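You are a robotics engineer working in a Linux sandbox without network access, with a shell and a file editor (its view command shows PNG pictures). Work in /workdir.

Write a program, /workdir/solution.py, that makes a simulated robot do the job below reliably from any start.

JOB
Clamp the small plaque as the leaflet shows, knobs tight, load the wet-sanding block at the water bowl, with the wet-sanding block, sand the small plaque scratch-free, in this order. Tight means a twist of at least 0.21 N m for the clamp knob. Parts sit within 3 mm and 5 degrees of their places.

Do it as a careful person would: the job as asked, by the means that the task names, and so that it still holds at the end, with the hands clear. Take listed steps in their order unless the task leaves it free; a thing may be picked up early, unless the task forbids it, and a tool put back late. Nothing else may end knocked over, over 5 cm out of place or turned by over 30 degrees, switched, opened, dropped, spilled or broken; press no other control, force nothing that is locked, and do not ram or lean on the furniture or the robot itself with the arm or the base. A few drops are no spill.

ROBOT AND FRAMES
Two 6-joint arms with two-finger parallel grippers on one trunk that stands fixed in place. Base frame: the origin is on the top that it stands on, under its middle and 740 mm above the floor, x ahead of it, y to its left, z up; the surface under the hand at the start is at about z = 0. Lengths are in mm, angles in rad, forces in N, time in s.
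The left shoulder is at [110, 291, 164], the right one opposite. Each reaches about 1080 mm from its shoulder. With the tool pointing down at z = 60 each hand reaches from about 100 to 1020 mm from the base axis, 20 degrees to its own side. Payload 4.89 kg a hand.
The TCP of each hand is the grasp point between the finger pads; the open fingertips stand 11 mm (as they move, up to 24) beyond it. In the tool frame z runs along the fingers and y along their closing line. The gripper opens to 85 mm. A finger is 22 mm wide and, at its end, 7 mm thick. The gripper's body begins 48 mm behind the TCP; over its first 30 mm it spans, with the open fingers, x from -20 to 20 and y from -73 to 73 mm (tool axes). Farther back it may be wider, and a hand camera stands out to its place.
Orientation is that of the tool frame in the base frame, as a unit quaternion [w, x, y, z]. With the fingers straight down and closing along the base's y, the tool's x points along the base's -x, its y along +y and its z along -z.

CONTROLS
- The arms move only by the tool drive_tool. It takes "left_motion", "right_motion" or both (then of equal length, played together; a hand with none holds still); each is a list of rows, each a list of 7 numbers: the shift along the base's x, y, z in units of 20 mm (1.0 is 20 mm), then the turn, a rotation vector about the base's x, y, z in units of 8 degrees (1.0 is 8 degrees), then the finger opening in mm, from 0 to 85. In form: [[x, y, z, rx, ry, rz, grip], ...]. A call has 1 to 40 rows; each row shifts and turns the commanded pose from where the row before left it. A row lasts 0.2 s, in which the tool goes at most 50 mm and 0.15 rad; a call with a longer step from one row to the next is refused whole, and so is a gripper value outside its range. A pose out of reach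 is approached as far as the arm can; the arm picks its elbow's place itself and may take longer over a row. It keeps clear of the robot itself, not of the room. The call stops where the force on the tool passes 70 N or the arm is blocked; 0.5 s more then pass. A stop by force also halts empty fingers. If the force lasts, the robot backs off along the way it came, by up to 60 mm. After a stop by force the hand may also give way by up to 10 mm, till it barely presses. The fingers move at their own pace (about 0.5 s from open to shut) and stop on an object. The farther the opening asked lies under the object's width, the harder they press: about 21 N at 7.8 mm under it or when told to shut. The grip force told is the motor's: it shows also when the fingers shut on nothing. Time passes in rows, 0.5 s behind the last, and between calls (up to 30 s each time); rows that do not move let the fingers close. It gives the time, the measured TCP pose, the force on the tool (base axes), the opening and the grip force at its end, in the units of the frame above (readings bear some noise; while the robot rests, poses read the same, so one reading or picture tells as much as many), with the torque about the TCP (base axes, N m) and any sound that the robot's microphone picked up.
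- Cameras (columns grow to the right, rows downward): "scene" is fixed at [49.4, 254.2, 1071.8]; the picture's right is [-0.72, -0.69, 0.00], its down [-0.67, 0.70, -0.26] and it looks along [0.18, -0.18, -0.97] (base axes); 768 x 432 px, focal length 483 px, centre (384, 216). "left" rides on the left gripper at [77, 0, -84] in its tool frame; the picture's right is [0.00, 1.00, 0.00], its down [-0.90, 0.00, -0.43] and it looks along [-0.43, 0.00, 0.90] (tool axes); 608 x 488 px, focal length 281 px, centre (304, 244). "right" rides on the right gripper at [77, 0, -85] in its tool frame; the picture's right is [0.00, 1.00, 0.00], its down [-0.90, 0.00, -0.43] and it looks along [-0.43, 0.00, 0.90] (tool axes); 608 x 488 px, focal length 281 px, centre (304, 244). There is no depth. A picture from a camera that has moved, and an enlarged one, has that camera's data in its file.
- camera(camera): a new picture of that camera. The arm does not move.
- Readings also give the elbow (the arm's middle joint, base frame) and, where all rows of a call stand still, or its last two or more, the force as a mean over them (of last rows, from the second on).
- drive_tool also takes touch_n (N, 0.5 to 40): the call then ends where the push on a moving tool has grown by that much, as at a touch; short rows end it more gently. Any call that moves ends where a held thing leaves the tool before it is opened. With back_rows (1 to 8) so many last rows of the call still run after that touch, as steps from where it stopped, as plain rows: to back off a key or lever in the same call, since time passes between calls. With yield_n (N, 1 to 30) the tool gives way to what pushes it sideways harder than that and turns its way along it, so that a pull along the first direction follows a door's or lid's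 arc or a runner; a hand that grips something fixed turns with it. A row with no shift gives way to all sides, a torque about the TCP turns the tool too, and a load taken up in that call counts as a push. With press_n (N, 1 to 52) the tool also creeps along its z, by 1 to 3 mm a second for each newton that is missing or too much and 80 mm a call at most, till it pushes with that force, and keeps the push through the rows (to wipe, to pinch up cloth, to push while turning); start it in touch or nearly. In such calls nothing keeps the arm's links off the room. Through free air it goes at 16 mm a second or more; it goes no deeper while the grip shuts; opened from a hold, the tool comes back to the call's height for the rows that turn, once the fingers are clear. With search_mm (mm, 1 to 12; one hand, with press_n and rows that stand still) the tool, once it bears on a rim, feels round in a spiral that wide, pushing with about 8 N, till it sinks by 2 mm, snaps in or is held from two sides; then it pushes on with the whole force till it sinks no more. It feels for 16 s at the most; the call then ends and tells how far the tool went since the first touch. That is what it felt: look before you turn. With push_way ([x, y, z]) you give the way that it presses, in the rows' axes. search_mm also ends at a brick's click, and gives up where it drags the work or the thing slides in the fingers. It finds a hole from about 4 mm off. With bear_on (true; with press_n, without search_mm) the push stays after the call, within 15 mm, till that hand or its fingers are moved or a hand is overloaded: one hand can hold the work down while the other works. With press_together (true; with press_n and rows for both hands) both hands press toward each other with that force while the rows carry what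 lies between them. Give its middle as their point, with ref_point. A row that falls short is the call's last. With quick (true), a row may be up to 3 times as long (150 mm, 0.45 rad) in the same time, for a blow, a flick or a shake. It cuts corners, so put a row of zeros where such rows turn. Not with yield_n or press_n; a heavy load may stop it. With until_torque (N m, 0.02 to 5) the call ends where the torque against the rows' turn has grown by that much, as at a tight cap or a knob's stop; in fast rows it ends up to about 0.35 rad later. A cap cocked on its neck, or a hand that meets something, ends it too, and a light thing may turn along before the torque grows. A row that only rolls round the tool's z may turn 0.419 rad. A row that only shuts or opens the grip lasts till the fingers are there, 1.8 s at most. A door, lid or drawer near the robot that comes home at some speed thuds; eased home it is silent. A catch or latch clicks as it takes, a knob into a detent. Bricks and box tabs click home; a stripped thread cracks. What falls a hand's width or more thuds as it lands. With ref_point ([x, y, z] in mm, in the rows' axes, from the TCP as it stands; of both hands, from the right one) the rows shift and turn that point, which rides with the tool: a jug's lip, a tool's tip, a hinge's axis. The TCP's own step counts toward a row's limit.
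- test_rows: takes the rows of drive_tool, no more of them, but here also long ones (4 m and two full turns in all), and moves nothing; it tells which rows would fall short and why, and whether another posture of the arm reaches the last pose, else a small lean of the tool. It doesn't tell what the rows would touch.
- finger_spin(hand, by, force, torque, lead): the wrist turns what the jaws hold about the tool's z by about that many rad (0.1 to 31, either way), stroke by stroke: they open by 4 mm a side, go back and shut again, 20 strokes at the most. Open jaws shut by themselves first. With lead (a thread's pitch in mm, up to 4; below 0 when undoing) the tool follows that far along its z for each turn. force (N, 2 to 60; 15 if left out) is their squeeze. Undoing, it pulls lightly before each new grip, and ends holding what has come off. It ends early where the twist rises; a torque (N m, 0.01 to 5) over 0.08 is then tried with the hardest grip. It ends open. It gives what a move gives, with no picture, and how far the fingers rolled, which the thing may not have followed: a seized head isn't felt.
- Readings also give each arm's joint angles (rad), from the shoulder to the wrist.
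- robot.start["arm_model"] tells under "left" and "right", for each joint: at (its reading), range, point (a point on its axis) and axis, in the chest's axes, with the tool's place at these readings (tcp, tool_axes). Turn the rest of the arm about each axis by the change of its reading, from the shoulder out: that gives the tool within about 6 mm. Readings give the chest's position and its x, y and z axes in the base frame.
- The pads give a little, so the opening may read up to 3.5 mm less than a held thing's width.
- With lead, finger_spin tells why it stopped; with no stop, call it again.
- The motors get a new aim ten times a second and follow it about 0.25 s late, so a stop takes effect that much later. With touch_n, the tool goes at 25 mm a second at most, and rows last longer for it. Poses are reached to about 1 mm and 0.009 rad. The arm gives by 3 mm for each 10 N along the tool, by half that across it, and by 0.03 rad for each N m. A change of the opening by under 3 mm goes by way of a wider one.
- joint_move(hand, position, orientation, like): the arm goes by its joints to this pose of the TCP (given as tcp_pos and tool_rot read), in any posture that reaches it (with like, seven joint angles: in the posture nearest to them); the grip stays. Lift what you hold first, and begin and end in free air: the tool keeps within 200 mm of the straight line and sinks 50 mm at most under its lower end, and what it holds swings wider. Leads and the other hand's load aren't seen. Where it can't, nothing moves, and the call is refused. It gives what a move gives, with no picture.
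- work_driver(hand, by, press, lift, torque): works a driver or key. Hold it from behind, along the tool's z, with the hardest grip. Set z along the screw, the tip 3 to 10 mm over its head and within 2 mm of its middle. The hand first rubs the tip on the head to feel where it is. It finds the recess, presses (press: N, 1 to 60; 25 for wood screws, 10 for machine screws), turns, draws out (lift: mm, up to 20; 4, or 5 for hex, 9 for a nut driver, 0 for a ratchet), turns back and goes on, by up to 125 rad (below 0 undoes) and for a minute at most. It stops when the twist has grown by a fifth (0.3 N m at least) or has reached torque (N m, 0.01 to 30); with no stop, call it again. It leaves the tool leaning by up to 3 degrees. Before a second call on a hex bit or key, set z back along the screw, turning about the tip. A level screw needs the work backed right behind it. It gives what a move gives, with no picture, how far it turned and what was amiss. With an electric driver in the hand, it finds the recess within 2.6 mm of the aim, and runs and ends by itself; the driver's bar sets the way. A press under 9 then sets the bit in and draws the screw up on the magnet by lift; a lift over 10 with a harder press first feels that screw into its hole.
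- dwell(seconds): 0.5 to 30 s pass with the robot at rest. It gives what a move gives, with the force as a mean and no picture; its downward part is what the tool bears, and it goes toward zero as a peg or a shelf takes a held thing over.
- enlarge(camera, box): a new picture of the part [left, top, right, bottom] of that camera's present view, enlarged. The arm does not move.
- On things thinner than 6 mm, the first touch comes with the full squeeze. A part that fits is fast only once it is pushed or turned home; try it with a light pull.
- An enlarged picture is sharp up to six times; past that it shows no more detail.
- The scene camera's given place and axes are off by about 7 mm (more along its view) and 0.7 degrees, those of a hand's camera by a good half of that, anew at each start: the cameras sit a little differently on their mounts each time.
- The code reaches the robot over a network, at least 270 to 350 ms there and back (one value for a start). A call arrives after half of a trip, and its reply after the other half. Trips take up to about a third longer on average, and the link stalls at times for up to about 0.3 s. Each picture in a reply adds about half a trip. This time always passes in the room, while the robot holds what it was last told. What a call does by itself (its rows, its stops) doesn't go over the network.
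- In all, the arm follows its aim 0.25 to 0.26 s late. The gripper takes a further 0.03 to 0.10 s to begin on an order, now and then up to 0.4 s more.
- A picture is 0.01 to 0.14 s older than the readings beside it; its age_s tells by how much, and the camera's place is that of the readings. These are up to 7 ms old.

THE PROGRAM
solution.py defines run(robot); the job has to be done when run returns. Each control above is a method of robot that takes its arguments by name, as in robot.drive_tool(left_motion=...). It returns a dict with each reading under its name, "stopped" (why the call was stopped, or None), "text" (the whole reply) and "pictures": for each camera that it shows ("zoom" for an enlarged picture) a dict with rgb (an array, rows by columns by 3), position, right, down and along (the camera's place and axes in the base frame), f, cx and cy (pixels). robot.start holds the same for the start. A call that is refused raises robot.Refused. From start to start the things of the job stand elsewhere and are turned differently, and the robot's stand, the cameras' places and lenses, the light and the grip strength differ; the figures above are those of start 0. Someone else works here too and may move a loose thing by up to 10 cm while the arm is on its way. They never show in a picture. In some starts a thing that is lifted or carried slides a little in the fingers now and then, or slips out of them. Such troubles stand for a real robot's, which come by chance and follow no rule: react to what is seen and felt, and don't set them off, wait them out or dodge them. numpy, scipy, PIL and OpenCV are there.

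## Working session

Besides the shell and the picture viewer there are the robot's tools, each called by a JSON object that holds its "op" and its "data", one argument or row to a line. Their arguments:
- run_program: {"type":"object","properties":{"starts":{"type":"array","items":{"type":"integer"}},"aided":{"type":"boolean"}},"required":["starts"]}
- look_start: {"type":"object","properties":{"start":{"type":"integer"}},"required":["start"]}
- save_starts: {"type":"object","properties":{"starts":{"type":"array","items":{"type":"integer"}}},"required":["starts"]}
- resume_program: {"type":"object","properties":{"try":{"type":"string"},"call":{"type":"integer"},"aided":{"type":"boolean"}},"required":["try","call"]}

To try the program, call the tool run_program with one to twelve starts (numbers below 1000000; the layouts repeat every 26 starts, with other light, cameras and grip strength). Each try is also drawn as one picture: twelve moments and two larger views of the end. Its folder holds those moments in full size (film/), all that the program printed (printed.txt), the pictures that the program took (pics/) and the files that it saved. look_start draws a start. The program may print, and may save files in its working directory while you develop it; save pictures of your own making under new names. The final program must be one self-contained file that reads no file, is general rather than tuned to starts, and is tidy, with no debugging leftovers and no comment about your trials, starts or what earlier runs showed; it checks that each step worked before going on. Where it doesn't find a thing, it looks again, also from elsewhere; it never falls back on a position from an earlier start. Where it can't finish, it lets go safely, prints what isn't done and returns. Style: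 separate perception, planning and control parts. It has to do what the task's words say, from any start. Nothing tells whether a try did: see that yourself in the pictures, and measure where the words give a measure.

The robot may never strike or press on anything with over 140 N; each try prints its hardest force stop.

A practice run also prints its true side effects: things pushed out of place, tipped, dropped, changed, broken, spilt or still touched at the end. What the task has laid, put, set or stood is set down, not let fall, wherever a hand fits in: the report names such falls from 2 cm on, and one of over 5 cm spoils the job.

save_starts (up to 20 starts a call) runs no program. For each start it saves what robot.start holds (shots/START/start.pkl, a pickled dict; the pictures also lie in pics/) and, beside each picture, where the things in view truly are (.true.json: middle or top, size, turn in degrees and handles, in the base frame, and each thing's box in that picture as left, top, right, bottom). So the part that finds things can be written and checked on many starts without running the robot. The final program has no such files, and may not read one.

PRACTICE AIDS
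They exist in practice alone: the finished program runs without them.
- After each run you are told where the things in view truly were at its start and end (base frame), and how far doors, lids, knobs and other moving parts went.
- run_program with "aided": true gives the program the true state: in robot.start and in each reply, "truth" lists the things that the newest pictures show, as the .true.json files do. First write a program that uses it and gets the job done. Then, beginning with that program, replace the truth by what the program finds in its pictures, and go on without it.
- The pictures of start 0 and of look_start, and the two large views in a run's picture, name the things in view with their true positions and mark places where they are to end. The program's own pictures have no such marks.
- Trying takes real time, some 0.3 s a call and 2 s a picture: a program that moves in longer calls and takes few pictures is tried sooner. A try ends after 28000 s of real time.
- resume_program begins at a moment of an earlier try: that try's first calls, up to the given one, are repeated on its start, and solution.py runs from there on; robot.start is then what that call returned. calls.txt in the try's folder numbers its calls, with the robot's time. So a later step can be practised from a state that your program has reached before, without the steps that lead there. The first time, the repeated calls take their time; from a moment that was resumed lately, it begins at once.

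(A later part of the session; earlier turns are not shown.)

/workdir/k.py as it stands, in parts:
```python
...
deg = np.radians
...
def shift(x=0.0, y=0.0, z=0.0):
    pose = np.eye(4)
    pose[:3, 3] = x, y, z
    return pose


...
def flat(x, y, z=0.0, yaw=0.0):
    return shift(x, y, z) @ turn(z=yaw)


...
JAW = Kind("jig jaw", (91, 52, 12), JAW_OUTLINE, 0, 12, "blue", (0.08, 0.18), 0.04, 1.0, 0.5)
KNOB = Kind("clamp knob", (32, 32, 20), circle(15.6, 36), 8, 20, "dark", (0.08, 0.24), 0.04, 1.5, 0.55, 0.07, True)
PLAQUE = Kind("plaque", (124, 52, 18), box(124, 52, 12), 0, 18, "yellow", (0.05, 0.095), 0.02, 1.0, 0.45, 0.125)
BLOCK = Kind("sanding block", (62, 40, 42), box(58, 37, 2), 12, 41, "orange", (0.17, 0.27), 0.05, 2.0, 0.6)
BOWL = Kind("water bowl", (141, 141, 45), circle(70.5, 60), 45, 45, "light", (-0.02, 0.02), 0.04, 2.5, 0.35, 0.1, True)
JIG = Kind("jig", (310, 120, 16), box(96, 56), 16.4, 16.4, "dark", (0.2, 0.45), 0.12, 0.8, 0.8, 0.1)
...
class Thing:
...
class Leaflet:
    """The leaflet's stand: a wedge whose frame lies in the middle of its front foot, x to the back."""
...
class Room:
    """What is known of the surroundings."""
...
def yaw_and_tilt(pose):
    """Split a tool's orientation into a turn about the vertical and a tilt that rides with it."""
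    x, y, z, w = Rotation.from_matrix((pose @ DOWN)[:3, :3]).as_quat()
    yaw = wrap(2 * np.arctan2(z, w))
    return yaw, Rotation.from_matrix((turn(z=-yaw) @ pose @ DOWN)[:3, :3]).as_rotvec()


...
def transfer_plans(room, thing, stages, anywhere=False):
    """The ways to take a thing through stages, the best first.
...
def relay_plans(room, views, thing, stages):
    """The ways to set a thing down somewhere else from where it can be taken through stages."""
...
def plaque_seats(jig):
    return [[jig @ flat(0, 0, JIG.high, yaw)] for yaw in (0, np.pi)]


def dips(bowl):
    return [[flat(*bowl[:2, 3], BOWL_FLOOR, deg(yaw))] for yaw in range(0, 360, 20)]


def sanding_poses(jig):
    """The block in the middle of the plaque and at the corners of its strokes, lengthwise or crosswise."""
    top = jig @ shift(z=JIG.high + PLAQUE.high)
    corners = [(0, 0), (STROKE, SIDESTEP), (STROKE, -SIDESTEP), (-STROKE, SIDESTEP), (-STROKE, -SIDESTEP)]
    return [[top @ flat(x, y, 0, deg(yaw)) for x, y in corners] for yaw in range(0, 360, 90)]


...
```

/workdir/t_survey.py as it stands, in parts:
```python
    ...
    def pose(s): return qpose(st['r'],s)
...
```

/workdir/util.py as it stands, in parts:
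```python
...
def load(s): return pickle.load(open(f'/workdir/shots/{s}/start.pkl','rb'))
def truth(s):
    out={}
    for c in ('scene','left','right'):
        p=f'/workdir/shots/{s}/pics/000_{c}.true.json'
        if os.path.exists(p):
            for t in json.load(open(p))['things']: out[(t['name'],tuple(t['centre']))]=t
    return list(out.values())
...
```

```bash
cd /workdir; cat > layouts.py <<'E'
from k import *
from util import load,truth
import pickle,glob
NAMES={'jig jaw':JAW,'clamp knob':KNOB,'small plaque':PLAQUE,'wet-sanding block':BLOCK,'water bowl':BOWL}
SH={8:50,10:100,20:100,7:200,13:200,25:200,11:300,24:300}; XS={12:-50,15:-100}
def layout(s):
    T=truth(s)
    for f in glob.glob(f'runs/016_start{s}/views.pkl'):
        T=list({(t['name'],*t['centre']):t for t in T+[t for w in pickle.load(open(f,'rb')) for t in w['truth']]}.values())
    sh=SH.get(s,0)
    things=[Thing(NAMES[t['name']],flat(*t['centre'][:2],0,deg(t.get('yaw',0)))) for t in T if t['name'] in NAMES]
    L=[t for t in T if 'leaflet' in t['name']]
    c,y=(L[0]['centre'],deg(L[0]['yaw']+90)) if L else ((600,150+sh),0)
    lf=Leaflet(flat(c[0],c[1],0,y)@shift(-96),10)
    jig=flat(293+XS.get(s,0),105+sh,0,deg(90))
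    return Room(556+sh,lf,things+[Thing(JIG,jig,False)]),jig
E
cat > t11.py <<'E'
from layouts import *
import k,time,sys
k.bare_table=lambda *a:True
def pr(p): return f"{p.side[0]}{p.cost:.1f}"
for s in (map(int,sys.argv[1:]) if sys.argv[1:] else range(26)):
    room,jig=layout(s); t0=time.time(); out=[]
    def of(kind): return [t for t in room.things if t.kind is kind and t.loose]
    def do(th,stages,tag):
        P=transfer_plans(room,th,stages)
        if P: out.append(tag+':'+pr(P[0])); return P[0]
        t1=time.time(); P=relay_plans(room,[],th,stages)
        if not P: out.append(tag+':NONE'); return
        th.pose=P[0].stops[0]; Q=transfer_plans(room,th,stages)
        out.append(f"{tag}:relay({pr(P[0])} {th.pose[:2,3].round()} {time.time()-t1:.0f}s)>{pr(Q[0])}"); return Q[0]
    for kind,seats in((JAW,jaw_seats),(KNOB,knob_seats)):
        for th,end in zip(sorted(of(kind),key=lambda t:-t.pose[1,3]),(0,np.pi)):
            p=do(th,[seats(jig,end)],kind.name[-4:])
            th.pose=seats(jig,end)[0][0]; th.loose=False
    for th in of(PLAQUE):
        do(th,[plaque_seats(jig)],'plaq'); th.pose=plaque_seats(jig)[0][0]; th.loose=False
    b=of(BLOCK)[0]
    p=do(b,[dips(of(BOWL)[0].pose),sanding_poses(jig)],'block')
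    print(s,f'{time.time()-t0:.0f}s',*out,'lean',round(np.degrees(np.linalg.norm(yaw_and_tilt(p.grasp)[1]))) if p else '')
E
time python t11.py
```

```text
0 2s  jaw:r0.2  jaw:r0.3 knob:r0.0 knob:r0.0 plaq:r0.1 block:r1.3 lean 24
1 2s  jaw:r0.2  jaw:r0.0 knob:r0.0 knob:r0.0 plaq:r0.2 block:r0.8 lean 12
2 2s  jaw:r0.2  jaw:r0.2 knob:r0.2 knob:r0.0 plaq:r0.0 block:r0.3 lean 12
3 2s  jaw:r0.1  jaw:r0.6 knob:r0.0 knob:r0.0 plaq:r0.3 block:r0.4 lean 12
4 2s  jaw:r0.1  jaw:r0.3 knob:r0.0 knob:r0.0 plaq:r3.7 block:r0.6 lean 12
5 2s  jaw:r0.0  jaw:r0.2 knob:r0.0 knob:r0.0 plaq:r0.1 block:r0.3 lean 12
6 2s  jaw:r0.2  jaw:r0.0 knob:r0.0 knob:r0.0 block:r0.4 lean 12
7 1s  jaw:r0.4  jaw:r0.1 knob:r0.6 knob:r0.0 plaq:l0.7 block:l1.0 lean 12
8 2s  jaw:r0.2  jaw:r0.2 knob:r0.0 knob:r0.0 plaq:r2.1 block:r0.6 lean 12
9 2s  jaw:r0.0  jaw:r0.0 knob:r0.0 knob:r0.0 plaq:r0.2 block:r0.3 lean 12
10 2s  jaw:r0.0  jaw:r0.3 knob:r0.0 knob:r0.0 plaq:r1.2 block:l0.6 lean 12
11 1s  jaw:l2.1  jaw:r0.1 knob:l0.7 knob:r0.6 plaq:l1.8 block:l0.7 lean 12
12 2s  jaw:r0.5  jaw:r0.3 knob:r0.0 knob:r0.0 plaq:r0.2 block:r0.3 lean 12
13 1s  jaw:r0.3  jaw:r0.1 knob:r0.6 knob:r0.0 plaq:l0.7 block:l1.5 lean 12
14 2s  jaw:r0.0  jaw:r0.1 knob:r0.0 knob:r0.0 plaq:r0.1 block:r0.5 lean 12
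15 2s  jaw:r0.5  jaw:r0.3 knob:r0.0 knob:r0.0 plaq:r2.3 block:r0.4 lean 12
16 2s  jaw:r0.2 knob:r0.0 knob:r0.0 plaq:r0.1 block:r1.3 lean 24
17 2s  jaw:r0.1  jaw:r0.3 knob:r0.0 knob:r0.0 plaq:r0.3 block:r1.1 lean 24
18 1s  jaw:r0.1  jaw:r0.1 knob:r0.0 knob:r0.0 plaq:r0.1 block:r0.4 lean 12
19 2s  jaw:r0.3  jaw:r0.0 knob:r0.0 knob:r0.0 plaq:r0.1 block:r0.4 lean 12
20 2s  jaw:r0.2  jaw:r0.3 knob:r0.0 knob:r0.0 plaq:r0.2 block:l0.6 lean 12
21 2s  jaw:r0.3  jaw:r0.0 knob:r0.0 knob:r0.0 plaq:r0.1 block:r1.1 lean 12
22 2s  jaw:r0.2  jaw:r0.0 knob:r0.0 knob:r0.0 plaq:r0.3 block:r0.3 lean 12
23 2s  jaw:r0.3  jaw:r0.1 knob:r0.0 knob:r0.0 plaq:r0.1 block:r0.3 lean 12
24 2s  jaw:r1.5  jaw:r0.2 knob:l0.8 knob:r0.0 plaq:l4.2 block:l2.7 lean 12
25 2s  jaw:r0.5  jaw:r0.2 knob:r0.6 knob:r0.0 plaq:l0.7 block:l1.0 lean 12
real	0m46.387s
user	0m41.398s
sys	0m5.127s
```

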